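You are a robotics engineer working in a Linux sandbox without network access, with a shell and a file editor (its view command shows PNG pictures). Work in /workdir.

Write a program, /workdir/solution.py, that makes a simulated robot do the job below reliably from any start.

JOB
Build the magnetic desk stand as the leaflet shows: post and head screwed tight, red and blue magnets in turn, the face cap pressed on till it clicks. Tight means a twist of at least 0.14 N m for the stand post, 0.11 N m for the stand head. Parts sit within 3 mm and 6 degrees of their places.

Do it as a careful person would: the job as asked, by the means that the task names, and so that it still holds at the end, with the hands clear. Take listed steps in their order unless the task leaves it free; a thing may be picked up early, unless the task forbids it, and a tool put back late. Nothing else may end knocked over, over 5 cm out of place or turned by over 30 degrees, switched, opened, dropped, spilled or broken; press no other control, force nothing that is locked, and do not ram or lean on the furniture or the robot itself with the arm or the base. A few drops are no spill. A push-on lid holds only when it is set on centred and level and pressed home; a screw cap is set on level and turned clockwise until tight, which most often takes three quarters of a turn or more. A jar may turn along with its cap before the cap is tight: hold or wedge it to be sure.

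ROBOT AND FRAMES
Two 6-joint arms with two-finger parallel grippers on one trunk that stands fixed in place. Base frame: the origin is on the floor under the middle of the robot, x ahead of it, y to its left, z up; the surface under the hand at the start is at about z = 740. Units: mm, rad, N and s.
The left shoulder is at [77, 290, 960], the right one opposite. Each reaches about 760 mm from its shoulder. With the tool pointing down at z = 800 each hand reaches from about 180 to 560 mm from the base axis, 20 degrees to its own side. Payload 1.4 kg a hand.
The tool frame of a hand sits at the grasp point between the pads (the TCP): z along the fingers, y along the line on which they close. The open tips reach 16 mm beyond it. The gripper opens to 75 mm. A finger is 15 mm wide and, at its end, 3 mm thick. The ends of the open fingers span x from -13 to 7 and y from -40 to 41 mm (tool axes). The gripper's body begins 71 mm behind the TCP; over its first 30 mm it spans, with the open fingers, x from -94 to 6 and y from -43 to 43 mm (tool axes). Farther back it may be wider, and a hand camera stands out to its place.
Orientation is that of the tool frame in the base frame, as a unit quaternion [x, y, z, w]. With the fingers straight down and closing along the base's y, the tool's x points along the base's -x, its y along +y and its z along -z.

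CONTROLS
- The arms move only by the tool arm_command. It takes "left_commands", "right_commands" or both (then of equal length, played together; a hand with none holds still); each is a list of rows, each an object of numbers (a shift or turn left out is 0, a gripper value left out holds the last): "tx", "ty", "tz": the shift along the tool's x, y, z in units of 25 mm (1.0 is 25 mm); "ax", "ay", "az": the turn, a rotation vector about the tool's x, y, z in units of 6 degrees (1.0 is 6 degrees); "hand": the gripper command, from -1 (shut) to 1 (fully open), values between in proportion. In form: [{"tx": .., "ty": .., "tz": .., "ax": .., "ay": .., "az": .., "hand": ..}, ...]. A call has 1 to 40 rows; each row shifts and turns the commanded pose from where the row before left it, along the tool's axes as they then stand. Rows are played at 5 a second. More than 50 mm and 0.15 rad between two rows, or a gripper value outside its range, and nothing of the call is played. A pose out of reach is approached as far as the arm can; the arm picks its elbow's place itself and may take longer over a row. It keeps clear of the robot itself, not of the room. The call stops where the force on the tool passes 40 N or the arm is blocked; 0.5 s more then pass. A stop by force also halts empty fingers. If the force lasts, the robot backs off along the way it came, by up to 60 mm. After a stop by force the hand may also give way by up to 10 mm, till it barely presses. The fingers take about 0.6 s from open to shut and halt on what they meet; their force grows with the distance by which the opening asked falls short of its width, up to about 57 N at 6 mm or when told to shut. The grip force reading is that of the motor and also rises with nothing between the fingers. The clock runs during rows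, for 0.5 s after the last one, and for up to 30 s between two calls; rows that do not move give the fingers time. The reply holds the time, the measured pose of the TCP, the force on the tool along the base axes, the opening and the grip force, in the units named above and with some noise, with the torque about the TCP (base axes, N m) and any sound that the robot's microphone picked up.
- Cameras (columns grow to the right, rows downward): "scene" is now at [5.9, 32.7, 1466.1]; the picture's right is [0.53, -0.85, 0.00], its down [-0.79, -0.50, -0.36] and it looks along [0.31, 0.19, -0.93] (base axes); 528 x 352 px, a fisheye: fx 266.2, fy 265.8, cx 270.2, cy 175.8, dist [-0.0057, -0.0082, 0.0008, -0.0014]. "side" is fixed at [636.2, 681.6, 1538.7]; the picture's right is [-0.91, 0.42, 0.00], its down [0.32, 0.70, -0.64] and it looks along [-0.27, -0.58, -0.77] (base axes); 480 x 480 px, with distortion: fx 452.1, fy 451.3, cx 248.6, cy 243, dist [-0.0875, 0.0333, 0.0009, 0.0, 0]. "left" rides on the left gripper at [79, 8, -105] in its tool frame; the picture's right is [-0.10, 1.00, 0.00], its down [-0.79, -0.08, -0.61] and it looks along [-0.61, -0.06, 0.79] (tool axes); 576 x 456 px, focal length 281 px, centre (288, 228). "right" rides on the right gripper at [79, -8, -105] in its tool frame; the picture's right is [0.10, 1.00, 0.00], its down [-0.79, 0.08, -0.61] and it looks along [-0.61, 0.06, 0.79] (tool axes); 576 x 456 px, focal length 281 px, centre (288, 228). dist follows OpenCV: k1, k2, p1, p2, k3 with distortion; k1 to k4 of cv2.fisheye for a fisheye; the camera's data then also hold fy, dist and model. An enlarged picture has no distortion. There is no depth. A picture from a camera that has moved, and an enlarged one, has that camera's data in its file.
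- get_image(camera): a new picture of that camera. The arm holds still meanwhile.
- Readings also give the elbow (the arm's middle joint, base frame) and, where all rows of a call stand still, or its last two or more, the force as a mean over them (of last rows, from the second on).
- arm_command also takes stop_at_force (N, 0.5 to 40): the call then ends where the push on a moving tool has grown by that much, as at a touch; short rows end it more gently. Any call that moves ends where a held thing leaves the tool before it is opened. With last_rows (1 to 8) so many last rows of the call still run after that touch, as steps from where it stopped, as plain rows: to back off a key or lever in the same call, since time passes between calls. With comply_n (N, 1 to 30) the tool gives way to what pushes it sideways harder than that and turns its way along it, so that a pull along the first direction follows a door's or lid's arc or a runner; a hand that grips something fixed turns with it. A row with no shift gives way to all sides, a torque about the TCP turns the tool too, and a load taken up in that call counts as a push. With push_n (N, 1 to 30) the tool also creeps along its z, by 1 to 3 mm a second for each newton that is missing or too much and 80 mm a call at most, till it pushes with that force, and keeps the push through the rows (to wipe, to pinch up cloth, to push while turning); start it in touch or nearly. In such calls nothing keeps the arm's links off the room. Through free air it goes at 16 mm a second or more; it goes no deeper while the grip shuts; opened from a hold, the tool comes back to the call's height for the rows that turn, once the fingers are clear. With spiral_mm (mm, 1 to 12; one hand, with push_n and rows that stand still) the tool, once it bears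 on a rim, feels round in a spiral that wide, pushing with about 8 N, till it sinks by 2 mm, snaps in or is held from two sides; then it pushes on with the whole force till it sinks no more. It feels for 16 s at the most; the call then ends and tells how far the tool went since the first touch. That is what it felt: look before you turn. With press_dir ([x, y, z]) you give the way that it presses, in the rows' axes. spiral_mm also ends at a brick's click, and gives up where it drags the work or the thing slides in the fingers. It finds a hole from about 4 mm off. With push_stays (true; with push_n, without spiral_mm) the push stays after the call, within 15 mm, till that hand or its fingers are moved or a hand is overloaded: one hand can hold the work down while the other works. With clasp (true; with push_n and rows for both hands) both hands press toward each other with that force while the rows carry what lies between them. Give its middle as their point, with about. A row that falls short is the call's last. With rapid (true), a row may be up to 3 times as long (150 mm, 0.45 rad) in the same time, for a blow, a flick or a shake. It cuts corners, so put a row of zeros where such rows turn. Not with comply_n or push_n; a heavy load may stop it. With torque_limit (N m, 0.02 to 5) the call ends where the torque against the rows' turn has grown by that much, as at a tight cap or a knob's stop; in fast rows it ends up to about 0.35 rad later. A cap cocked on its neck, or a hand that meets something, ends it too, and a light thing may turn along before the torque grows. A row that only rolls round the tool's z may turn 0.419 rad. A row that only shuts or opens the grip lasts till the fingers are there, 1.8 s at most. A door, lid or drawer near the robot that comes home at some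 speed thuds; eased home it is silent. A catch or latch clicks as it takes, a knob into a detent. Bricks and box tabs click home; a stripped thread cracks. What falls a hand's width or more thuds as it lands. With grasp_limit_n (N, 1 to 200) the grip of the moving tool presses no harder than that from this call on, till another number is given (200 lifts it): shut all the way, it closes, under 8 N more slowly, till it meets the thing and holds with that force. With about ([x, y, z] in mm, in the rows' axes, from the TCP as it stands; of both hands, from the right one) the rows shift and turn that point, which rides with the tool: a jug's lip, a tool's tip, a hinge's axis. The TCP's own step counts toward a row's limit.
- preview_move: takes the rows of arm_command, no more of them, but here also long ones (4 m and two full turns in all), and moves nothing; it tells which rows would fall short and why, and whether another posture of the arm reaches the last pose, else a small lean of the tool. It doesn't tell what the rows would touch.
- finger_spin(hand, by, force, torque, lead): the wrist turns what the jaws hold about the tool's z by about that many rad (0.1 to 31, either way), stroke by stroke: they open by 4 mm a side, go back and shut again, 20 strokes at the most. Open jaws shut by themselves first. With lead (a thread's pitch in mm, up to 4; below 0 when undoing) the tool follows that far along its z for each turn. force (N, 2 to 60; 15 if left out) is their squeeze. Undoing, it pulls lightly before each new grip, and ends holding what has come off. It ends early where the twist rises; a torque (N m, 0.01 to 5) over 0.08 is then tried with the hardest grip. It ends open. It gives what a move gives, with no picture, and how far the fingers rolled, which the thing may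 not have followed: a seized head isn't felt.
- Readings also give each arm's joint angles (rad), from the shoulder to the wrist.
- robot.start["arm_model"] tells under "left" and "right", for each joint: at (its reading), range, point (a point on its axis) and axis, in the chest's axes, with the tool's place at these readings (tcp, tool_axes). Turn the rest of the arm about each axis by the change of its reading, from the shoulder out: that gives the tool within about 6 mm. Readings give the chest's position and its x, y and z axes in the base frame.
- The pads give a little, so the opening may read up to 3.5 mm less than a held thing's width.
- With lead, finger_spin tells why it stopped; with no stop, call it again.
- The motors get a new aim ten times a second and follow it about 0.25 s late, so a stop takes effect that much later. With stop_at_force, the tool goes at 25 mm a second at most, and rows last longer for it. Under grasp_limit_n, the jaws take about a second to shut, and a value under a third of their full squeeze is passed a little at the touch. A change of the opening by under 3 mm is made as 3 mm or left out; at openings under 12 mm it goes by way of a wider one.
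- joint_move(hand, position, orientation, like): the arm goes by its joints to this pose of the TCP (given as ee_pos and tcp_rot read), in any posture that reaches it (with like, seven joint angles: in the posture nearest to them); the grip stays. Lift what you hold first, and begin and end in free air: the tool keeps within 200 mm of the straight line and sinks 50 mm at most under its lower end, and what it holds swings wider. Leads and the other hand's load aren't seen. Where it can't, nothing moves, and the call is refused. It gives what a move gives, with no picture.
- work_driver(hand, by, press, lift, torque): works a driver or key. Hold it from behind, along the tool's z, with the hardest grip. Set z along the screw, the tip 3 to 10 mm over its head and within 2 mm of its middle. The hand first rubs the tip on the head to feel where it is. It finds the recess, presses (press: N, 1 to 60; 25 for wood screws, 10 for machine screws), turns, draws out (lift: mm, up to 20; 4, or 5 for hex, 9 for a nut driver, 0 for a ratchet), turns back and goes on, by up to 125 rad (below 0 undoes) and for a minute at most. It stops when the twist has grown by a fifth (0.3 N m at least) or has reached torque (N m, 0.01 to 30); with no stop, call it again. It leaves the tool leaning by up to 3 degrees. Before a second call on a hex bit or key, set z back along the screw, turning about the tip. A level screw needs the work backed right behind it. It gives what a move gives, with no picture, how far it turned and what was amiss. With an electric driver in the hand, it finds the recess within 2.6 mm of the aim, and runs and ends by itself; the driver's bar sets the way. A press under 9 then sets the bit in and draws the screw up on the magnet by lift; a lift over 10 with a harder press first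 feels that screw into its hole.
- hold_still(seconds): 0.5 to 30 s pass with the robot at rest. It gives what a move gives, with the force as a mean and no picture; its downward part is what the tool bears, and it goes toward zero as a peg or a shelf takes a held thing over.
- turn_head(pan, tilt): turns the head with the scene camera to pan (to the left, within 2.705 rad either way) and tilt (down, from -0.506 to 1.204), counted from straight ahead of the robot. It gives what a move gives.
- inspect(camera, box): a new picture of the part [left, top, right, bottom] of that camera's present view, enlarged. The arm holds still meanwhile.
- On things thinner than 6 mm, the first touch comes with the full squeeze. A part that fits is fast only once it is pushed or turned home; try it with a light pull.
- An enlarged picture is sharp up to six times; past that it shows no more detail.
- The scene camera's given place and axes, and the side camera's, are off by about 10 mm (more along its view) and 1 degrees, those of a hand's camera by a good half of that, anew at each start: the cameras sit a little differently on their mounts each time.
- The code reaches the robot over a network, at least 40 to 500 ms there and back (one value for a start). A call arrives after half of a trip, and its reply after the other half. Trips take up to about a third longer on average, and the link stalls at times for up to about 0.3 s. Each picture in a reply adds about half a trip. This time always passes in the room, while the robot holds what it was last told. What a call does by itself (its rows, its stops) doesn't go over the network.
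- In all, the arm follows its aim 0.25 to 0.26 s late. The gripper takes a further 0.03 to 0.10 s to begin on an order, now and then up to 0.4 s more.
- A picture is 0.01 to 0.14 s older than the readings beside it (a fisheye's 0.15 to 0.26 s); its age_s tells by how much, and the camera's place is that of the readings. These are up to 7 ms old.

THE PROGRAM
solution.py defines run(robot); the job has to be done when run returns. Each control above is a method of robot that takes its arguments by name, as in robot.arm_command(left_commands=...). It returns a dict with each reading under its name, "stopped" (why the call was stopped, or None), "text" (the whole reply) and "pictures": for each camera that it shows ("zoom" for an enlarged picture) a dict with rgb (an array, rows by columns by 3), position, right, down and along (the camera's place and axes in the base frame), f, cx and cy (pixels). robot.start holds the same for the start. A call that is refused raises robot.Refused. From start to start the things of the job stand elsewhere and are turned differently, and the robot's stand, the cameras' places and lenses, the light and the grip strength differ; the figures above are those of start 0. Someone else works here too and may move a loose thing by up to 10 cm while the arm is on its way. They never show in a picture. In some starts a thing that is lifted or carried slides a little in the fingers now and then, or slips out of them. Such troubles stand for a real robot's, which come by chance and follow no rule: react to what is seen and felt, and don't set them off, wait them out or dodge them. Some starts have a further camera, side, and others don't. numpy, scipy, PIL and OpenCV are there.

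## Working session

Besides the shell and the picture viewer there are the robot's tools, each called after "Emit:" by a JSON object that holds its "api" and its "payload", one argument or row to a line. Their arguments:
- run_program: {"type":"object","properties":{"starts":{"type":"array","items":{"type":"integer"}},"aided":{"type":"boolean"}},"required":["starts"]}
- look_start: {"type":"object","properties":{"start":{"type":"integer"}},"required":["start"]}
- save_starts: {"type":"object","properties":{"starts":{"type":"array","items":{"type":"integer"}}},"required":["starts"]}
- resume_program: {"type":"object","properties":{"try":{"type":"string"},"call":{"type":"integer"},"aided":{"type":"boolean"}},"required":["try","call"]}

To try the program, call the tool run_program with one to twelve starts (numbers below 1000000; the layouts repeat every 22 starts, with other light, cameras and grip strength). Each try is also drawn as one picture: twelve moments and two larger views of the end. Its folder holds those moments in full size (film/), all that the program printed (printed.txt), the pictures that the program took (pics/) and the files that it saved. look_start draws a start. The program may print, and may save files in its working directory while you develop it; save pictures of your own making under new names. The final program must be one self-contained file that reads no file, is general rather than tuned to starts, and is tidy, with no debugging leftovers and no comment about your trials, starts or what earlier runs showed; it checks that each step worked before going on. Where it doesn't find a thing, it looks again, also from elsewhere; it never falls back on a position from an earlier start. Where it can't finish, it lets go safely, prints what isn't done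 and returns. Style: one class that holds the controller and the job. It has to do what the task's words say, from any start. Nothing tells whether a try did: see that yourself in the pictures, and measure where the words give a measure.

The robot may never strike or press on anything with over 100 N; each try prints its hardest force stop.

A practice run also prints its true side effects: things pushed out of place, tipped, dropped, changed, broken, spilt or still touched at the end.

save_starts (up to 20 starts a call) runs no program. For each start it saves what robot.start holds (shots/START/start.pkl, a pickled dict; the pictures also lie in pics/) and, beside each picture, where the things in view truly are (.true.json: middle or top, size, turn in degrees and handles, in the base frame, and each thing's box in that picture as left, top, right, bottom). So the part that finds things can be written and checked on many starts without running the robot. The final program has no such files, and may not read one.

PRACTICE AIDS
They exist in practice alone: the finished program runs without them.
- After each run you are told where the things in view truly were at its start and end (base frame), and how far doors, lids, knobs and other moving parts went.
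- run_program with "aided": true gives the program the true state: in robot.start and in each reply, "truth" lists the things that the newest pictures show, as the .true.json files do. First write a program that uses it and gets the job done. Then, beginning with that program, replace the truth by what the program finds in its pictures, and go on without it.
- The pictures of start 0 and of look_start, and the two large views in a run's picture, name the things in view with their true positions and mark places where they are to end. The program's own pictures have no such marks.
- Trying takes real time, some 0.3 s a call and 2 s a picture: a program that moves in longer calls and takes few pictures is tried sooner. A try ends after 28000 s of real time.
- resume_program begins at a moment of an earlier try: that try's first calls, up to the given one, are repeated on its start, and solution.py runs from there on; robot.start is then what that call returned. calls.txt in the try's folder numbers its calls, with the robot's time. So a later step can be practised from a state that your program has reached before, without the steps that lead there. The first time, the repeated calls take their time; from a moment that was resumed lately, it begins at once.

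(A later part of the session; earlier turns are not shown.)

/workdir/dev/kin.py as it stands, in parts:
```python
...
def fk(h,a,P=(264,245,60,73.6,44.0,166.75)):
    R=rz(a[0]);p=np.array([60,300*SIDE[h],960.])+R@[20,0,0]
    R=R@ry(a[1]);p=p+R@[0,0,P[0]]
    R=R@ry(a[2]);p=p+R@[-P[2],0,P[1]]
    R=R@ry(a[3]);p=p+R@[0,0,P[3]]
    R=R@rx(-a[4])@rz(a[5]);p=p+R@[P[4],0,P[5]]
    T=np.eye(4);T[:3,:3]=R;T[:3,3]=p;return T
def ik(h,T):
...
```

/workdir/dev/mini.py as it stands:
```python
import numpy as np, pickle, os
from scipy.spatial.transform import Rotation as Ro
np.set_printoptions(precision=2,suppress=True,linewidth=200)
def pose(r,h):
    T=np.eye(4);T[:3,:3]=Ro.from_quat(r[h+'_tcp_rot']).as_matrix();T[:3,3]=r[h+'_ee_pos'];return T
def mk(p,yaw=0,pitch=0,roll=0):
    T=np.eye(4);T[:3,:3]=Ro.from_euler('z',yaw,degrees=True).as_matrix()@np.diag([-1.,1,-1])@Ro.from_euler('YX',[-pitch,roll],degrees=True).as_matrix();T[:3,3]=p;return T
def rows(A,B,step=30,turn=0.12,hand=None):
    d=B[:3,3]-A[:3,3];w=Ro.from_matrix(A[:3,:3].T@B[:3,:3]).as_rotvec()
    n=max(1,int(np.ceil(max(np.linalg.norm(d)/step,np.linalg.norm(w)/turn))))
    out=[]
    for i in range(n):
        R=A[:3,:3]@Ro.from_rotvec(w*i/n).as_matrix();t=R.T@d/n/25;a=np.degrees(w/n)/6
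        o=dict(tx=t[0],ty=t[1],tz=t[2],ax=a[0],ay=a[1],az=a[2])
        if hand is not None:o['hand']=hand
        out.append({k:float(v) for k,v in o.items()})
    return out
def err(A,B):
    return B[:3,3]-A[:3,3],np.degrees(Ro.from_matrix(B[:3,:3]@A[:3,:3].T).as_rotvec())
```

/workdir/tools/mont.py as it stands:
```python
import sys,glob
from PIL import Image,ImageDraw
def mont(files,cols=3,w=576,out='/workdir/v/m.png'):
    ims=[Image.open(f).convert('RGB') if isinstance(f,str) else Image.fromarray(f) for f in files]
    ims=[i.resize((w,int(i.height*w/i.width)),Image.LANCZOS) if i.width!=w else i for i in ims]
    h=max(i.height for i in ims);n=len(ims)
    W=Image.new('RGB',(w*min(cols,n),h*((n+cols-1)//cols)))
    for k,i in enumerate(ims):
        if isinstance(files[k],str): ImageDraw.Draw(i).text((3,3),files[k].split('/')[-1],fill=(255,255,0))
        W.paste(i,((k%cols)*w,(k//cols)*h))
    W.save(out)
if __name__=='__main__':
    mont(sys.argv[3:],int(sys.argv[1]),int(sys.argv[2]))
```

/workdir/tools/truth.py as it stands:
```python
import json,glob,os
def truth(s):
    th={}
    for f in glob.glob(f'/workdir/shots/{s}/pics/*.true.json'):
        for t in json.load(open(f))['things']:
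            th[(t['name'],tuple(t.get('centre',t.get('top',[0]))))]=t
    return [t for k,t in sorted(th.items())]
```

View /workdir/v/m.png

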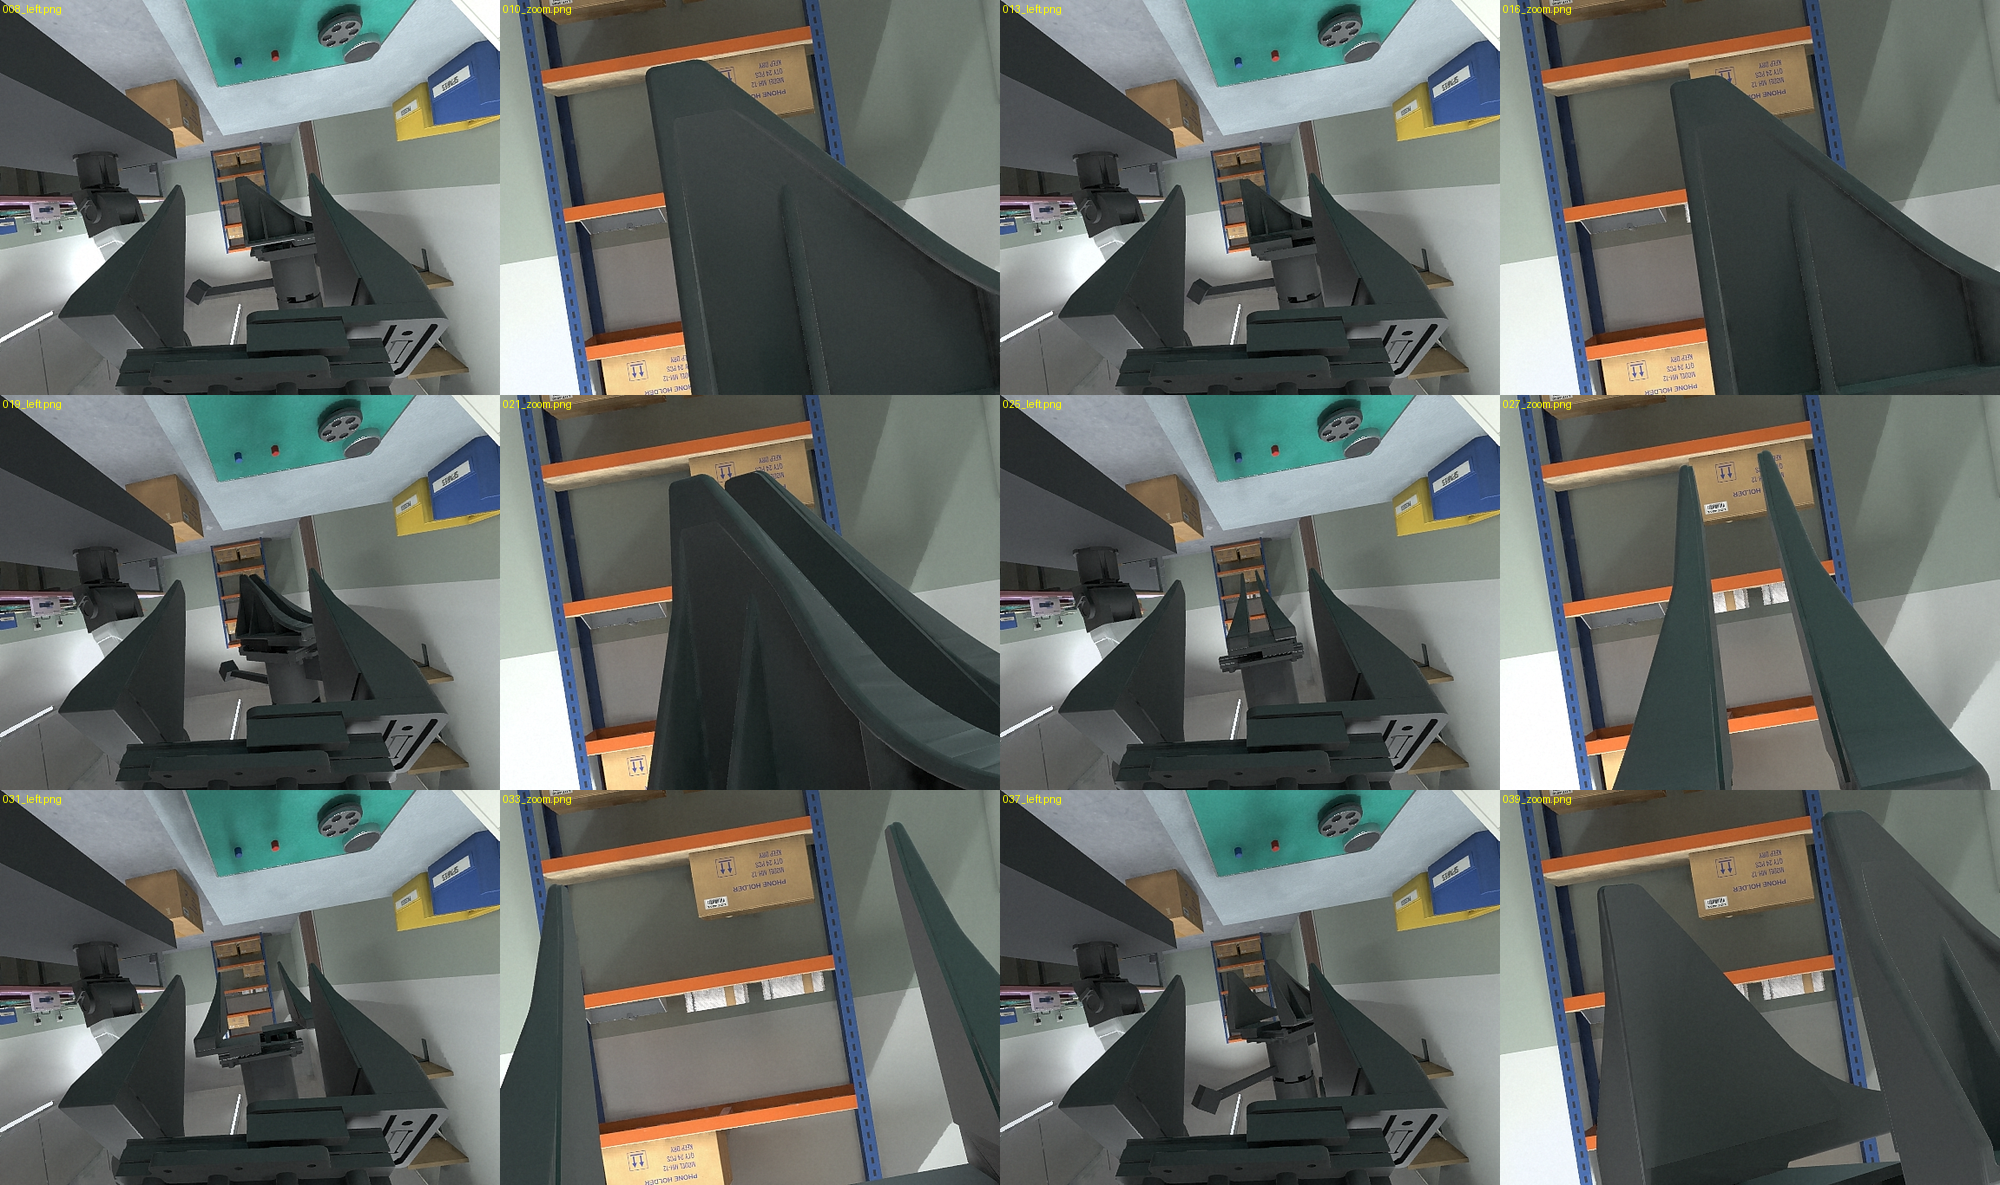

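```bash
cd /workdir
cat dev/mini.py dev/kin.py - > solution.py <<'E'
def run(robot):
    h='left';r=robot.start;C=pose(r,h);log=[]
    def go(B,still=0):
        nonlocal C,r
        r=robot.arm_command(left_commands=rows(C,B)+[{}]*still);C=B.copy()
        log.append((ik(h,B),ik(h,pose(r,h)),r[h+'_wrist_force'],r[h+'_moment'],r['t']))
    go(mk([400,150,960]),2)
    B=mk([500,50,930],-25,25);go(B,3);a=ik(h,B)
    d=np.radians([0.1,0.1,0.1,0.15,0.15,0.15])
    for s,n in ((1,22),(-1,34)):
        for i in range(n):
            a=a+s*d;go(fk(h,a))
    for s in (10,-10,10,5,5,-20,-3,-3,20,-10):
        a=a+s*d;go(fk(h,a));go(C)
    pickle.dump(log,open('log.pkl','wb'))
E
```

```text
(no output)
```

Emit:
{"api": "run_program", "payload": {
  "starts": [1,7]
}}

```text
start 1: the program ran to its end; ended at 82 s after 78 calls; force stops 0; side effects: none; picture: runs/008_start1/film.png
truly, at the start (base frame, mm): ballast weight middle [345.0, 235.0, 759.0], turned -87.0 degrees; ballast weight middle [410.0, 235.0, 759.0], turned -94.0 degrees; foot cover middle [512.0, 409.0, 764.0], turned 100.0 degrees; trim ring middle [365.0, 365.0, 757.0], turned -90.0 degrees; red magnet middle [337.0, -135.0, 758.0], turned -90.0 degrees; blue magnet middle [433.0, -108.0, 758.0], turned 5.0 degrees; red magnet middle [556.0, 24.0, 758.0], turned 118.0 degrees; blue magnet middle [478.0, -124.0, 758.0], turned -85.0 degrees; red magnet middle [400.0, -166.0, 758.0], turned -90.0 degrees; blue magnet middle [340.0, -166.0, 758.0], turned -90.0 degrees; stand post middle [515.0, 235.0, 800.0], turned -90.0 degrees; stand head middle [541.0, -53.0, 763.0], turned -108.0 degrees; face cap middle [565.0, -218.0, 760.0], turned 143.0 degrees; desk stand pallet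 middle [440.0, 100.0, 751.0], turned -90.0 degrees; stand foot middle [480.0, 100.0, 780.0], turned -90.0 degrees
truly, at the end (base frame, mm): ballast weight middle [345.0, 235.0, 759.0], turned -87.0 degrees; ballast weight middle [410.0, 235.0, 759.0], turned -94.0 degrees; foot cover middle [512.0, 409.0, 764.0], turned 100.0 degrees; trim ring middle [365.0, 365.0, 757.0], turned -90.0 degrees; red magnet middle [337.0, -135.0, 758.0], turned -90.0 degrees; blue magnet middle [433.0, -108.0, 758.0], turned 5.0 degrees; red magnet middle [556.0, 24.0, 758.0], turned 118.0 degrees; blue magnet middle [478.0, -124.0, 758.0], turned -85.0 degrees; red magnet middle [400.0, -166.0, 758.0], turned -90.0 degrees; blue magnet middle [340.0, -166.0, 758.0], turned -90.0 degrees; stand post middle [515.0, 235.0, 800.0], turned -90.0 degrees; stand head middle [541.0, -53.0, 763.0], turned -108.0 degrees; face cap middle [565.0, -218.0, 760.0], turned 143.0 degrees; stand foot middle [480.0, 100.0, 780.0], turned -90.0 degrees; desk stand pallet middle [440.0, 100.0, 751.0], turned -90.0 degrees; desk stand leaflet middle [727.0, 130.0, 873.0], turned -85.0 degrees

start 7: the program ran to its end; ended at 77 s after 78 calls; force stops 0; side effects: none; picture: runs/008_start7/film.png
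truly, at the start (base frame, mm): ballast weight middle [345.0, 185.0, 759.0], turned -87.0 degrees; ballast weight middle [410.0, 185.0, 759.0], turned -94.0 degrees; foot cover middle [513.0, 380.0, 764.0], turned 39.0 degrees; trim ring middle [365.0, 315.0, 757.0], turned -90.0 degrees; red magnet middle [299.0, -129.0, 758.0], turned 13.0 degrees; blue magnet middle [374.0, -201.0, 758.0], turned 92.0 degrees; red magnet middle [550.0, -2.0, 758.0], turned -79.0 degrees; blue magnet middle [306.0, 39.0, 758.0], turned -81.0 degrees; red magnet middle [400.0, -216.0, 758.0], turned -90.0 degrees; blue magnet middle [340.0, -216.0, 758.0], turned -90.0 degrees; stand post middle [515.0, 185.0, 800.0], turned -90.0 degrees; stand head middle [471.0, -168.0, 763.0], turned 36.0 degrees; face cap middle [567.0, -246.0, 760.0], turned 119.0 degrees; desk stand pallet middle [440.0, 50.0, 751.0], turned -90.0 degrees; stand foot middle [480.0, 50.0, 780.0], turned -90.0 degrees
truly, at the end (base frame, mm): ballast weight middle [345.0, 185.0, 759.0], turned -87.0 degrees; ballast weight middle [410.0, 185.0, 759.0], turned -94.0 degrees; foot cover middle [513.0, 380.0, 764.0], turned 39.0 degrees; trim ring middle [365.0, 315.0, 757.0], turned -90.0 degrees; red magnet middle [299.0, -129.0, 758.0], turned 13.0 degrees; blue magnet middle [374.0, -201.0, 758.0], turned 92.0 degrees; red magnet middle [550.0, -2.0, 758.0], turned -79.0 degrees; blue magnet middle [306.0, 39.0, 758.0], turned -81.0 degrees; red magnet middle [400.0, -216.0, 758.0], turned -90.0 degrees; blue magnet middle [340.0, -216.0, 758.0], turned -90.0 degrees; stand post middle [515.0, 185.0, 800.0], turned -90.0 degrees; stand head middle [471.0, -168.0, 763.0], turned 36.0 degrees; face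 cap middle [567.0, -246.0, 760.0], turned 119.0 degrees; stand foot middle [480.0, 50.0, 780.0], turned -90.0 degrees; desk stand pallet middle [440.0, 50.0, 751.0], turned -90.0 degrees; desk stand leaflet middle [756.0, 46.0, 873.0], turned -87.0 degrees
```

```bash
cd /workdir; python3 -c "import matplotlib" ; cat > tools/plot.py <<'E'
import numpy as np,cv2
def panel(series,title='',w=600,h=300,cols=((255,0,0),(0,130,0),(0,0,255),(200,120,0),(150,0,150),(0,150,150))):
    im=np.full((h,w,3),255,np.uint8);S=[np.c_[np.arange(len(s)),s] if np.ndim(s)==1 else np.array(s) for s in series]
    A=np.vstack(S);lo,hi=np.nanmin(A,0),np.nanmax(A,0)+1e-9
    f=lambda p:np.c_[50+(p[:,0]-lo[0])/(hi[0]-lo[0])*(w-60),h-20-(p[:,1]-lo[1])/(hi[1]-lo[1])*(h-40)].astype(np.int32)
    for v in np.linspace(lo[1],hi[1],5):
        y=f(np.array([[lo[0],v]]))[0,1];cv2.line(im,(50,y),(w,y),(220,220,220));cv2.putText(im,'%.2f'%v,(0,y),0,.4,(0,0,0))
    for s,c in zip(S,cols):
        cv2.polylines(im,[f(s)],False,c,1,cv2.LINE_AA)
        for p in f(s):cv2.circle(im,tuple(map(int,p)),2,c,-1)
    cv2.putText(im,title,(60,12),0,.45,(0,0,0));return im
E
python3 - <<'E'
import sys,glob,pickle,numpy as np;sys.path.insert(0,'tools')
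from plot import panel;from mont import mont
P=[]
for f in sorted(glob.glob('runs/00[89]*/log.pkl')):
    L=pickle.load(open(f,'rb'))[1:];c=np.degrees([l[0] for l in L]);m=np.degrees([l[1] for l in L])
    for j in range(6):P.append(panel([c[:,j]-c[0,j],m[:,j]-c[0,j]],f[5:15]+' j%d'%j))
mont(P,3,600)
E
```

```text
Traceback (most recent call last):
  File "<string>", line 1, in <module>
    import matplotlib
ModuleNotFoundError: No module named 'matplotlib'
```

View /workdir/v/m.png

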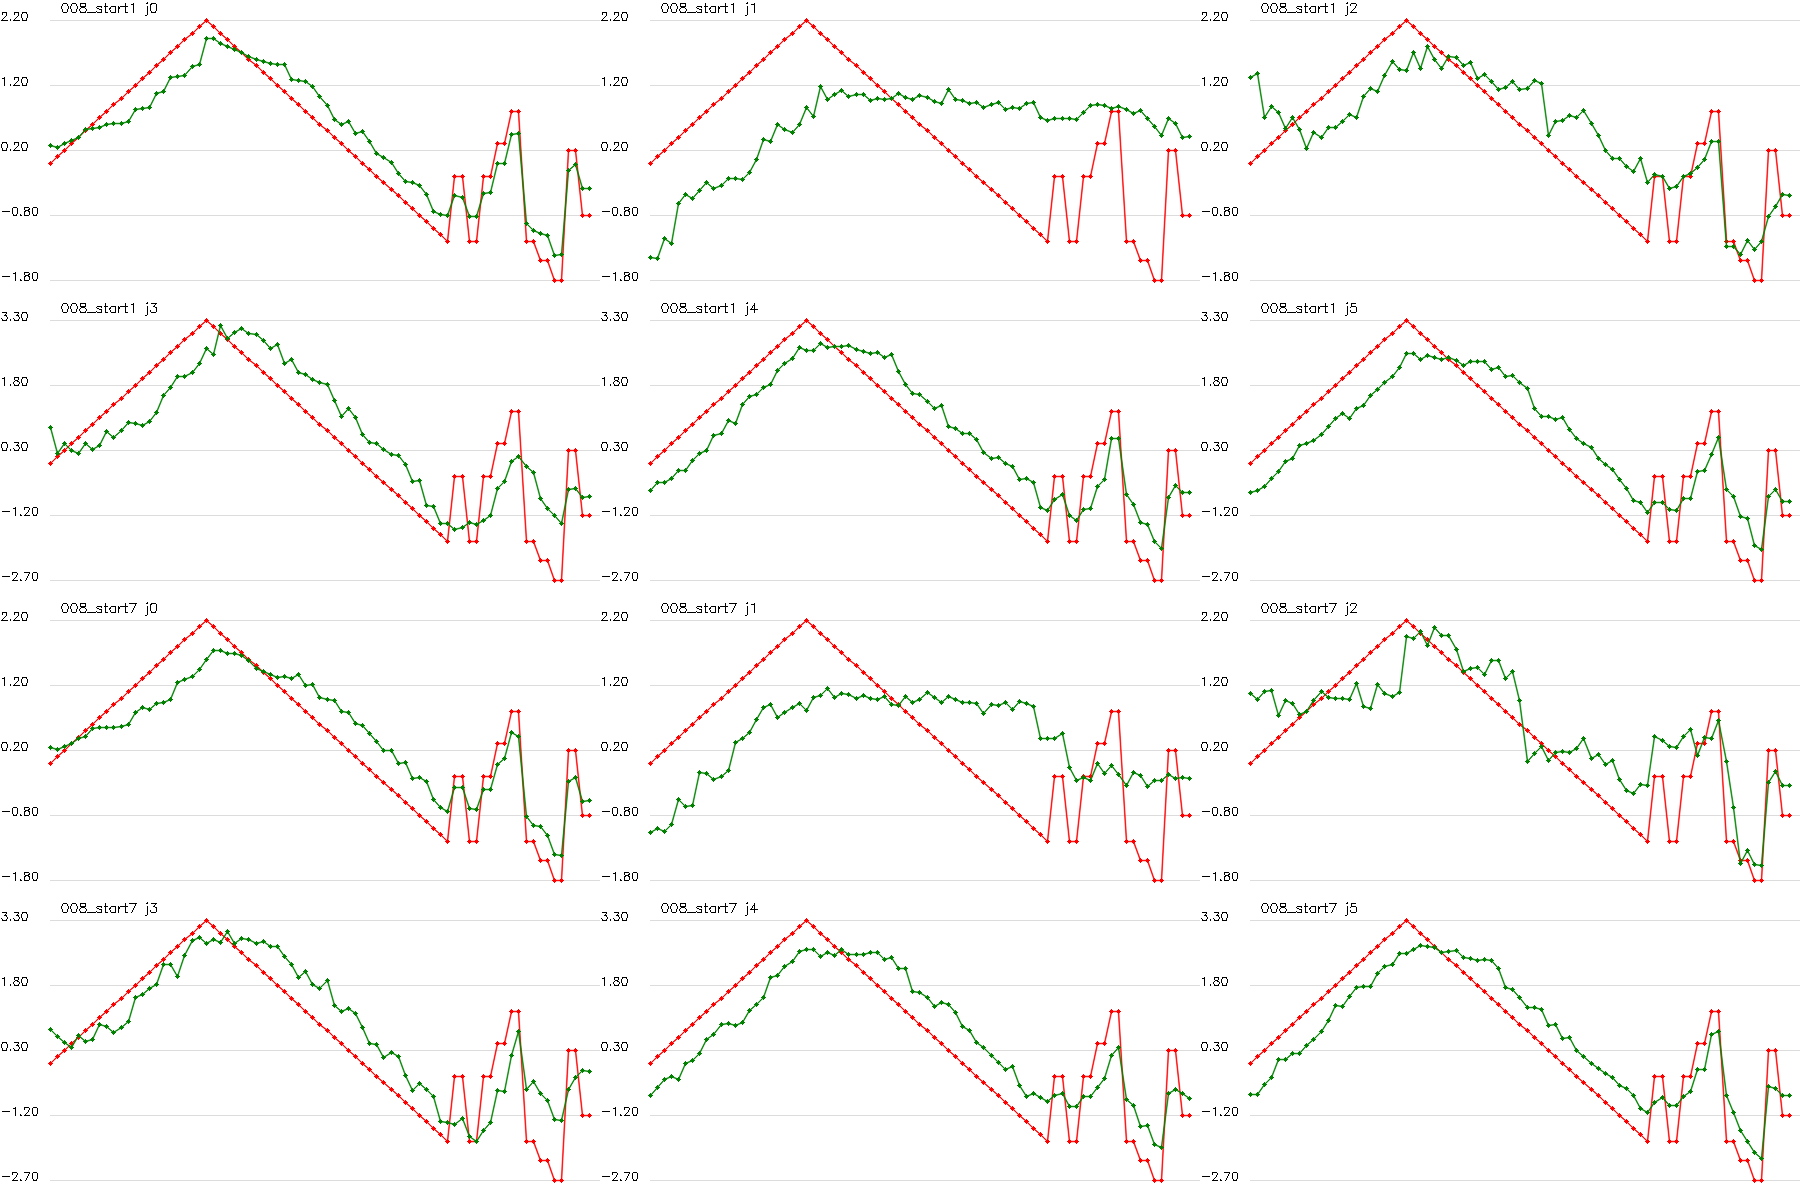

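```bash
cd /workdir
mkdir -p src; cat > src/10_geom.py <<'E'

# ---------------------------------------------------------------- geometry

def unit(v):
    v = np.asarray(v, float)
    return v / (np.linalg.norm(v, axis=-1, keepdims=True) + 1e-12)


def rot_x(a):
    c, s = math.cos(a), math.sin(a)
    return np.array([[1, 0, 0], [0, c, -s], [0, s, c]])


def rot_y(a):
    c, s = math.cos(a), math.sin(a)
    return np.array([[c, 0, s], [0, 1, 0], [-s, 0, c]])


def rot_z(a):
    c, s = math.cos(a), math.sin(a)
    return np.array([[c, -s, 0], [s, c, 0], [0, 0, 1]])


def rot_exp(w):
    return cv2.Rodrigues(np.asarray(w, float).reshape(3, 1))[0]


def rot_log(R):
    return Rotation.from_matrix(R).as_rotvec()


def rot_between(a, b):
    """The shortest turn that takes direction a to direction b."""
    a, b = unit(a), unit(b)
    axis = np.cross(a, b)
    return rot_exp(unit(axis) * math.atan2(np.linalg.norm(axis), a @ b))


def frame(p=(0, 0, 0), R=None):
    T = np.eye(4)
    T[:3, 3] = p
    if R is not None:
        T[:3, :3] = R
    return T


def inverse(T):
    return frame(-T[:3, :3].T @ T[:3, 3], T[:3, :3].T)


def apply(T, points):
    return np.asarray(points, float) @ T[:3, :3].T + T[:3, 3]


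def nudged(T, xi):
    """T shifted by xi[:3] and turned by xi[3:], both along its own axes."""
    return T @ frame(xi[:3], rot_exp(xi[3:]))


def offset(A, B):
    """The xi with nudged(A, xi) == B."""
    D = inverse(A) @ B
    return np.r_[D[:3, 3], rot_log(D[:3, :3])]


def shifted(T, d):
    return frame(T[:3, 3] + d, T[:3, :3])


def turned(T, R, about):
    return frame(about + R @ (T[:3, 3] - about), R @ T[:3, :3])


def heading(v):
    return math.atan2(v[1], v[0])


def wrap(a, period=2 * math.pi):
    return (a + period / 2) % period - period / 2


def tilt_of(T):
    return math.acos(min(1.0, max(-1.0, T[2, 2])))


# ---------------------------------------------------------------- shapes and their edges

def prism(r, z0, z1, x=0.0, y=0.0):
    """An upright cylinder as half-spaces n.p <= d."""
    a = np.arange(24) * math.pi / 12
    n = np.c_[np.cos(a), np.sin(a), 0 * a]
    return np.r_[np.c_[n, 0.985 * r - 0.1 + n @ (x, y, 0)], [[0, 0, 1, z1 - 0.1], [0, 0, -1, -z0 - 0.1]]]


def hull(points):
    planes = np.unique(ConvexHull(points).equations.round(6), axis=0)
    return planes * (1, 1, 1, -1)


def corners(lo, hi):
    return np.array(list(itertools.product(*zip(lo, hi))), float)


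def rectangle(a, b, z, x=0.0):
    c = [(x - a, -b, z), (x + a, -b, z), (x + a, b, z), (x - a, b, z)]
    return [(c[i], c[(i + 1) % 4]) for i in range(4)]


def placed(solids, T):
    out = []
    for s in solids:
        n = s[:, :3] @ T[:3, :3].T
        out.append(np.c_[n, s[:, 3] + n @ T[:3, 3]])
    return out


def hidden(points, eye, solids):
    """Which points have one of the convex solids between them and the eye."""
    out = np.zeros(len(points), bool)
    for s in solids:
        room = s[:, 3] - points @ s[:, :3].T
        rate = (eye - points) @ s[:, :3].T
        t = room / np.where(np.abs(rate) < 1e-9, 1e-9, rate)
        enter = np.maximum(np.where(rate < 0, t, -np.inf).max(1), 0)
        leave = np.minimum(np.where(rate >= 0, t, np.inf).min(1), 1)
        out |= leave > enter
    return out


def outline(shape, eye, step):
    """Points and tangents of a shape's edges as seen from eye (all in the shape's axes)."""
    points, tangents = [], []
    for x, y, z, r in shape.get("circles", ()):
        n = int(np.clip(2 * math.pi * r / step, 16, 120))
        a = (np.arange(n) + 0.5) * 2 * math.pi / n
        points.append(np.c_[x + r * np.cos(a), y + r * np.sin(a), z + 0 * a])
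        tangents.append(np.c_[-np.sin(a), np.cos(a), 0 * a])
    lines = list(shape.get("lines", ()))
    for r, z0, z1 in shape.get("walls", ()):
        far = math.hypot(eye[0], eye[1])
        if far > 1.2 * r:
            for side in (-1, 1):
                a = heading(eye) + side * math.acos(r / far)
                lines.append(((r * math.cos(a), r * math.sin(a), z0), (r * math.cos(a), r * math.sin(a), z1)))
    for a, b in lines:
        a, b = np.array(a, float), np.array(b, float)
        n = int(np.clip(np.linalg.norm(b - a) / step, 2, 40))
        points.append(a + np.outer((np.arange(n) + 0.5) / n, b - a))
        tangents.append(np.tile(unit(b - a), (n, 1)))
    return np.vstack(points), np.vstack(tangents)


def project(view, points):
    q = (np.asarray(points, float) - view["pose"][:3, 3]) @ view["pose"][:3, :3]
    return q[..., :2] / np.maximum(q[..., 2:], 1e-3) * view["f"] + view["centre"]


def sight(view, pixels):
    """Unit rays through pixels, in the base frame."""
    d = (np.asarray(pixels, float) - view["centre"]) / view["f"]
    return unit(np.concatenate([d, np.ones(d.shape[:-1] + (1,))], -1) @ view["pose"][:3, :3].T)


def on_level(view, pixels, z):
    eye, d = view["pose"][:3, 3], sight(view, pixels)
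    return eye + d * ((z - eye[2]) / np.minimum(d[..., 2:], -1e-3))


def make_view(picture, pose):
    lab = cv2.cvtColor(picture["rgb"].astype(np.float32) / 255, cv2.COLOR_RGB2Lab)
    lab = cv2.GaussianBlur(lab, (0, 0), 0.9)
    grain = float(np.median(np.linalg.norm(lab[:, 2:] - lab[:, :-2], axis=2))) / 2
    return {"rgb": picture["rgb"], "lab": lab, "grain": max(grain, 0.12), "pose": pose, "f": picture["f"],
            "centre": np.array([picture["cx"], picture["cy"]]) - 0.5, "screens": []}


def seen_edges(view, shape, T, spacing=5.0):
    """The edge points of a shape at pose T that the view should show, with their normals in the picture."""
    eye = view["pose"][:3, 3]
    own_eye = apply(inverse(T), eye)
    points, tangents = outline(shape, own_eye, spacing * np.linalg.norm(own_eye) / view["f"])
    world = apply(T, points)
    px = project(view, world)
    along = project(view, apply(T, points + 0.1 * tangents)) - px
    height, width = view["lab"].shape[:2]
    keep = (px > 4).all(1) & (px < (width - 5, height - 5)).all(1)
    keep &= ~hidden(points, own_eye, shape.get("solids", ())) & ~hidden(world, eye, view["screens"])
    along = unit(along[keep])
    return points[keep], px[keep], np.c_[-along[:, 1], along[:, 0]]


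def probe_edges(view, px, normals, reach):
    """For each point, the step along its normal to the likeliest edge, and how clear that edge is (0 to 1)."""
    s = np.arange(-math.ceil(reach) - 2, math.ceil(reach) + 3, dtype=np.float32)
    along = np.c_[normals[:, 1], -normals[:, 0]]
    profile = 0
    for side in (-1.5, 0, 1.5):
        grid = ((px + side * along)[:, None] + normals[:, None] * s[:, None]).astype(np.float32)
        profile = profile + cv2.remap(view["lab"], grid, None, cv2.INTER_LINEAR, borderMode=cv2.BORDER_REPLICATE)
    slope = np.linalg.norm(profile[:, 2:] - profile[:, :-2], axis=2) / 6
    before, mid, after = slope[:, :-2], slope[:, 1:-1], slope[:, 2:]
    peak = (mid >= before) & (mid > after)
    at = s[2:-2] + 0.5 * (before - after) / np.minimum(before - 2 * mid + after, -1e-6) * peak
    clear = peak * mid ** 2 / (mid ** 2 + (4 * view["grain"]) ** 2)
    best = np.argmax(clear * mid ** 0.3 * np.exp(-(at / reach) ** 2), axis=1)
    rows = np.arange(len(px))
    return at[rows, best], clear[rows, best]


def fit_shape(view, shape, T, prior, reaches=(10, 6, 4, 2.5, 2)):
    """Pull a shape's edges onto the picture's edges.

    prior is (pose, information) about the shape's own axes. Returns the pose, the information
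    that the picture alone gives, and the share of the edges that were found."""
    info, share = np.zeros((6, 6)), 0.0
    for reach in reaches:
        points, px, normals = seen_edges(view, shape, T)
        if len(points) < 12:
            return T, np.zeros((6, 6)), 0.0
        step, clear = probe_edges(view, px, normals, reach)
        goal = px + normals * step[:, None]
        for _ in range(3):
            px = project(view, apply(T, points))
            miss = ((goal - px) * normals).sum(1)
            moves = [project(view, apply(nudged(T, 1e-4 * e), points)) - px for e in np.eye(6)]
            J = np.stack([(m * normals).sum(1) for m in moves], 1) / 1e-4
            weight = clear / (1 + (miss / (0.3 * reach)) ** 2) ** 2 * EDGE_WEIGHT
            info = J.T @ (J * weight[:, None])
            pull = J.T @ (weight * miss) + prior[1] @ offset(T, prior[0])
            T = nudged(T, np.linalg.solve(info + prior[1], pull))
        share = float(np.mean(clear * np.exp(-(miss / 1.5) ** 2)))
    return T, info, share


def edge_maps(view, slack):
    """For 12 directions, how clear an edge across that direction lies within slack pixels."""
    if "edges" not in view:
        gx, gy = (cv2.Sobel(view["lab"], cv2.CV_32F, i, 1 - i, scale=1 / 8) for i in (1, 0))
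        xx, xy, yy = (gx * gx).sum(2), (gx * gy).sum(2), (gy * gy).sum(2)
        view["edges"] = []
        for a in np.arange(12) * math.pi / 12:
            c, s = math.cos(a), math.sin(a)
            across = np.maximum(c * c * xx + 2 * c * s * xy + s * s * yy, 0)
            power = np.maximum(np.sqrt(across) - 2 * np.sqrt(np.maximum(xx + yy - across, 0)), 0)
            power = cv2.GaussianBlur(power, (0, 0), 1.0) ** 2
            view["edges"].append(power / (power + (3 * view["grain"]) ** 2))
    disc = cv2.getStructuringElement(cv2.MORPH_ELLIPSE, (2 * slack + 1, 2 * slack + 1))
    return np.stack([cv2.GaussianBlur(cv2.dilate(m, disc), (0, 0), 0.5 * slack) for m in view["edges"]])


def scan_shape(view, shape, poses, shifts, slack, count):
    """Try each pose at each shift; returns the best few distinct ones."""
    maps = edge_maps(view, slack)
    height, width = maps.shape[1:]
    found = []
    for T in poses:
        points, _, normals = seen_edges(view, shape, T, spacing=9.0)
        if len(points) < 8:
            continue
        bins = np.round(np.arctan2(normals[:, 1], normals[:, 0]) * 12 / math.pi).astype(int) % 12
        px = np.round(project(view, apply(T, points) + shifts[:, None])).astype(int)
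        score = maps[bins, px[..., 1].clip(0, height - 1), px[..., 0].clip(0, width - 1)].mean(1)
        middle = px.mean(1)
        for _ in range(count):
            i = int(np.argmax(score))
            found.append((score[i], shifted(T, shifts[i])))
            score[np.linalg.norm(middle - middle[i], axis=1) < 3 * slack] = -1
    return [T for _, T in sorted(found, key=lambda f: -f[0])[:count]]


def spread(*sigmas):
    """An information matrix from six spreads: three in mm, three in degrees."""
    return np.diag(np.r_[sigmas[:3], np.radians(sigmas[3:])] ** -2.0)


def lattice(half, step):
    """Shifts on a grid of the given half-widths and steps along x, y and z."""
    axes = [np.arange(-int(h / s), int(h / s) + 1) * s for h, s in zip(half, np.broadcast_to(step, 3))]
    return np.stack(np.meshgrid(*axes), -1).reshape(-1, 3)

E
cat > src/00_head.py <<'E'
"""Builds the magnetic desk stand with two soft arms, steered by their hand cameras."""
import itertools
import math

import cv2
import numpy as np
from scipy.optimize import least_squares
from scipy.spatial import ConvexHull
from scipy.spatial.transform import Rotation

EDGE_WEIGHT = 0.25        # worth of one edge point, in 1 / px^2
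E
cat > tools/vis.py <<'E'
import sys,pickle,glob,os
sys.path.insert(0,'/workdir/tools')
for f in sorted(glob.glob('/workdir/src/[0-2]*.py')): exec(compile(open(f).read(),f,'exec'))
from mont import mont
from truth import truth
np.set_printoptions(precision=2,suppress=True,linewidth=200)
def campose(c): 
    U,_,V=np.linalg.svd(np.array([c['right'],c['down'],c['along']]).T);return frame(c['position'],U@V)
def draw(view,items,scale=1,crop=None):
    im=cv2.resize(view['rgb'],None,fx=scale,fy=scale,interpolation=cv2.INTER_CUBIC).copy()
    for (shape,T),col in zip(items,[(255,0,255),(255,255,0),(0,255,255),(255,128,0)]*5):
        _,px,_=seen_edges(view,shape,T,7)
        for p in px: cv2.circle(im,tuple(np.round(((p+.5)*scale-.5)*16).astype(int)),10,col,-1,cv2.LINE_AA,4)
    return im
E
cat > tools/shapefit.py <<'E'
from vis import *
def shapefit(make,P,free,views,Ts,reaches=(6,4,3,2,2,2),verbose=True):
    """joint fit of shape parameters and one pose per view"""
    P=dict(P);Ts=list(Ts)
    for reach in reaches:
        data=[]
        for v,T in zip(views,Ts):
            sh=make(**P);eye=apply(inverse(T),v['pose'][:3,3]);step=4*np.linalg.norm(eye)/v['f']
            pts,px,n=seen_edges(v,sh,T,4);st,cl=probe_edges(v,px,n,reach);goal=px+n*st[:,None]
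            allp,_=outline(sh,eye,step);idx=np.array([np.argmin(((allp-p)**2).sum(1)) for p in pts])
            D=[]
            for k in free:
                for e in(1e-5,-1e-5):
                    q,_=outline(make(**{**P,k:P[k]+e}),eye,step)
                    if len(q)==len(allp):break
                D.append((q-allp)[idx]/e)
            data.append((pts,np.array(D),goal,n,cl))
        def res(x):
            out=[x[:len(free)]/3,(x[len(free):].reshape(-1,6)*[.01,.01,.01,.5,.5,3]).ravel()]
            for i,(v,T,(pts,D,goal,n,cl)) in enumerate(zip(views,Ts,data)):
                p=pts+np.tensordot(x[:len(free)],D,1)
                out.append(((project(v,apply(nudged(T,x[len(free)+6*i:][:6]),p))-goal)*n).sum(1)*np.sqrt(cl))
            return np.concatenate(out)
        r=least_squares(res,np.zeros(len(free)+6*len(views)),loss='cauchy',f_scale=.25*reach,x_scale='jac',max_nfev=30)
        for k,d in zip(free,r.x):P[k]+=d
        Ts=[nudged(T,r.x[len(free)+6*i:][:6]) for i,T in enumerate(Ts)]
    if verbose:print({k:round(float(v),2) for k,v in P.items()},'med',np.median(np.abs(r.fun)).round(2))
    return P,Ts
def locate(v,sh,T0,yaws=(0,),half=20):
    poses=[T0@frame(R=rot_z(np.radians(y))) for y in yaws]
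    mm=np.linalg.norm(T0[:3,3]-v['pose'][:3,3])/v['f']
    c=scan_shape(v,sh,poses,lattice((half,half,10),(4*mm,4*mm,5)),4,6)
    R=[fit_shape(v,sh,T,(T,spread(10,10,10,4,4,10)),(14,10,8,6,4,3,2)) for T in c]
    return max(R,key=lambda r:r[2])
E
cat > tools/m1.py <<'E'
from shapefit import *
L=pickle.load(open('runs/006_start0/log.pkl','rb'));V=[make_view(c,campose(c)) for t,h,r,c in L]
def foot(h=8,px=26,pa=10.5,pb=27.5,br=9,bh=18,sr=4.5,tr=3.3,sh=55):
    return dict(circles=[(0,0,h,50),(0,0,0,50),(0,0,bh,br),(0,0,h,br),(0,0,56,tr)],walls=[(sr,bh,sh),(br,h,bh)],lines=rectangle(pa,pb,h,px)+rectangle(pa,pb,h,-px),solids=[prism(50,0,h),prism(br,h,bh),prism(sr,bh,sh)])
def head(r=29.3,z0=12,z1=19,tr=27,pr=6.5,pc=18):
    return dict(circles=[(0,0,23,tr),(0,0,z1,tr),(0,0,z1,r),(0,0,z0,r)]+[(pc*np.cos(a),pc*np.sin(a),23,pr) for a in np.arange(6)*np.pi/3],solids=[prism(r,z0,z1),prism(tr,z1,23)])
def cover(h=13,hr=12,r=4.7,tr=49.3):
    return dict(circles=[(0,0,h,tr),(0,0,0,50),(0,0,25,hr),(0,0,h,hr),(0,0,25,r)],walls=[(hr,h,25)],solids=[prism(50,0,h-.7),prism(hr,h,25)])
def cap(fr=26.5,r=29.3,z1=14,z2=15.5):
    return dict(circles=[(0,0,16,fr),(0,0,z1,r),(0,0,0,r)],walls=[(r,0,z1)],solids=[prism(r,0,z1),prism(fr,z1,16)])
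def ring(c=.7,r=4.7,r2=5.4):
    return dict(circles=[(0,0,10-c,12),(0,0,c,12),(0,0,10-c,r)],walls=[(12,c,10-c)],solids=[prism(12,c,10-c-.1)])
def mag(c=.8,tr=5.2):
    return dict(circles=[(0,0,12-c,6),(0,0,c,6),(0,0,12,tr)],walls=[(6,c,12-c)],solids=[prism(6,c,12-c),prism(tr,0,12)])
def post(h=86,tr=4,r=10,z1=12):
    return dict(circles=[(0,0,h,r),(0,0,0,r),(0,0,z1,r),(0,0,96,tr-.8)],walls=[(r,0,h),(tr,h,95)],solids=[prism(r,0,h),prism(tr,h,95)])
def bal(a=9.7,b=26.7,h=14.7):
    return dict(lines=rectangle(a,b,h)+rectangle(10,27,0),solids=[hull(corners((-9.6,-26.6,.1),(9.6,26.6,14.5)))])
import inspect
out=[]
for make,idx,p,yaws in[(foot,[1,2],(480,50),(0,)),(bal,[3],(410,185),(-8,-4,0,4)),(post,[4],(515,185),(0,)),(ring,[5],(365,315),(0,)),(cover,[6],(530,374),(0,)),(head,[7,8],(543,-94),range(0,60,8)),(cap,[9],(572,-243),(0,)),(mag,[10],(400,-216),(0,))]:
    P={k:v.default for k,v in inspect.signature(make).parameters.items()}
    Ts=[locate(V[i],make(),frame((*p,752)),yaws)[0] for i in idx]
    P,Ts=shapefit(make,P,list(P),[V[i] for i in idx],Ts)
    for i,T in zip(idx,Ts):
        print('  ',make.__name__,T[:3,3]-(*p,752),np.degrees(T[:2,2]));out.append(draw(V[i],[(make(**P),T)]))
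mont(out[1:],3,576)
E
time python3 tools/m1.py
```

```text
{'h': 8.05, 'px': 23.97, 'pa': 9.82, 'pb': 27.79, 'br': 8.88, 'bh': 18.0, 'sr': 4.04, 'tr': 3.04, 'sh': 57.4} med 0.12
   foot [13.78  4.71 16.59] [-4.  -1.6]
   foot [ -2.74 -13.49  15.38] [-3.82 -1.22]
{'a': 9.57, 'b': 26.78, 'h': 13.47} med 0.1
   bal [-2.58 -5.61  8.45] [-4.34 -1.86]
{'h': 86.59, 'tr': 3.9, 'r': 10.43, 'z1': 13.01} med 0.13
   post [ 6.8  -4.99  8.83] [-3.28 -2.61]
{'c': 0.67, 'r': 4.57, 'r2': 5.4} med 0.19
   ring [-5.54  1.81  6.67] [-1.68 -3.96]
{'h': 12.58, 'hr': 12.4, 'r': 4.8, 'tr': 50.19} med 0.16
   cover [-6.46  5.97  8.29] [-1.81 -4.75]
{'r': 29.85, 'z0': 14.4, 'z1': 19.1, 'tr': 26.83, 'pr': 6.54, 'pc': 18.34} med 0.12
   head [5.13 1.45 0.48] [-2.27  0.24]
   head [5.3  5.88 7.89] [-2.5  -0.96]
{'fr': 28.83, 'r': 31.49, 'z1': 15.12, 'z2': 15.5} med 0.24
   cap [17.99 -1.48 -1.38] [-2.25  0.07]
{'c': 1.03, 'tr': 5.3} med 0.09
   mag [-3.62  0.23  7.6 ] [-1.8   0.77]
real	0m13.840s
user	0m12.021s
sys	0m2.012s
```

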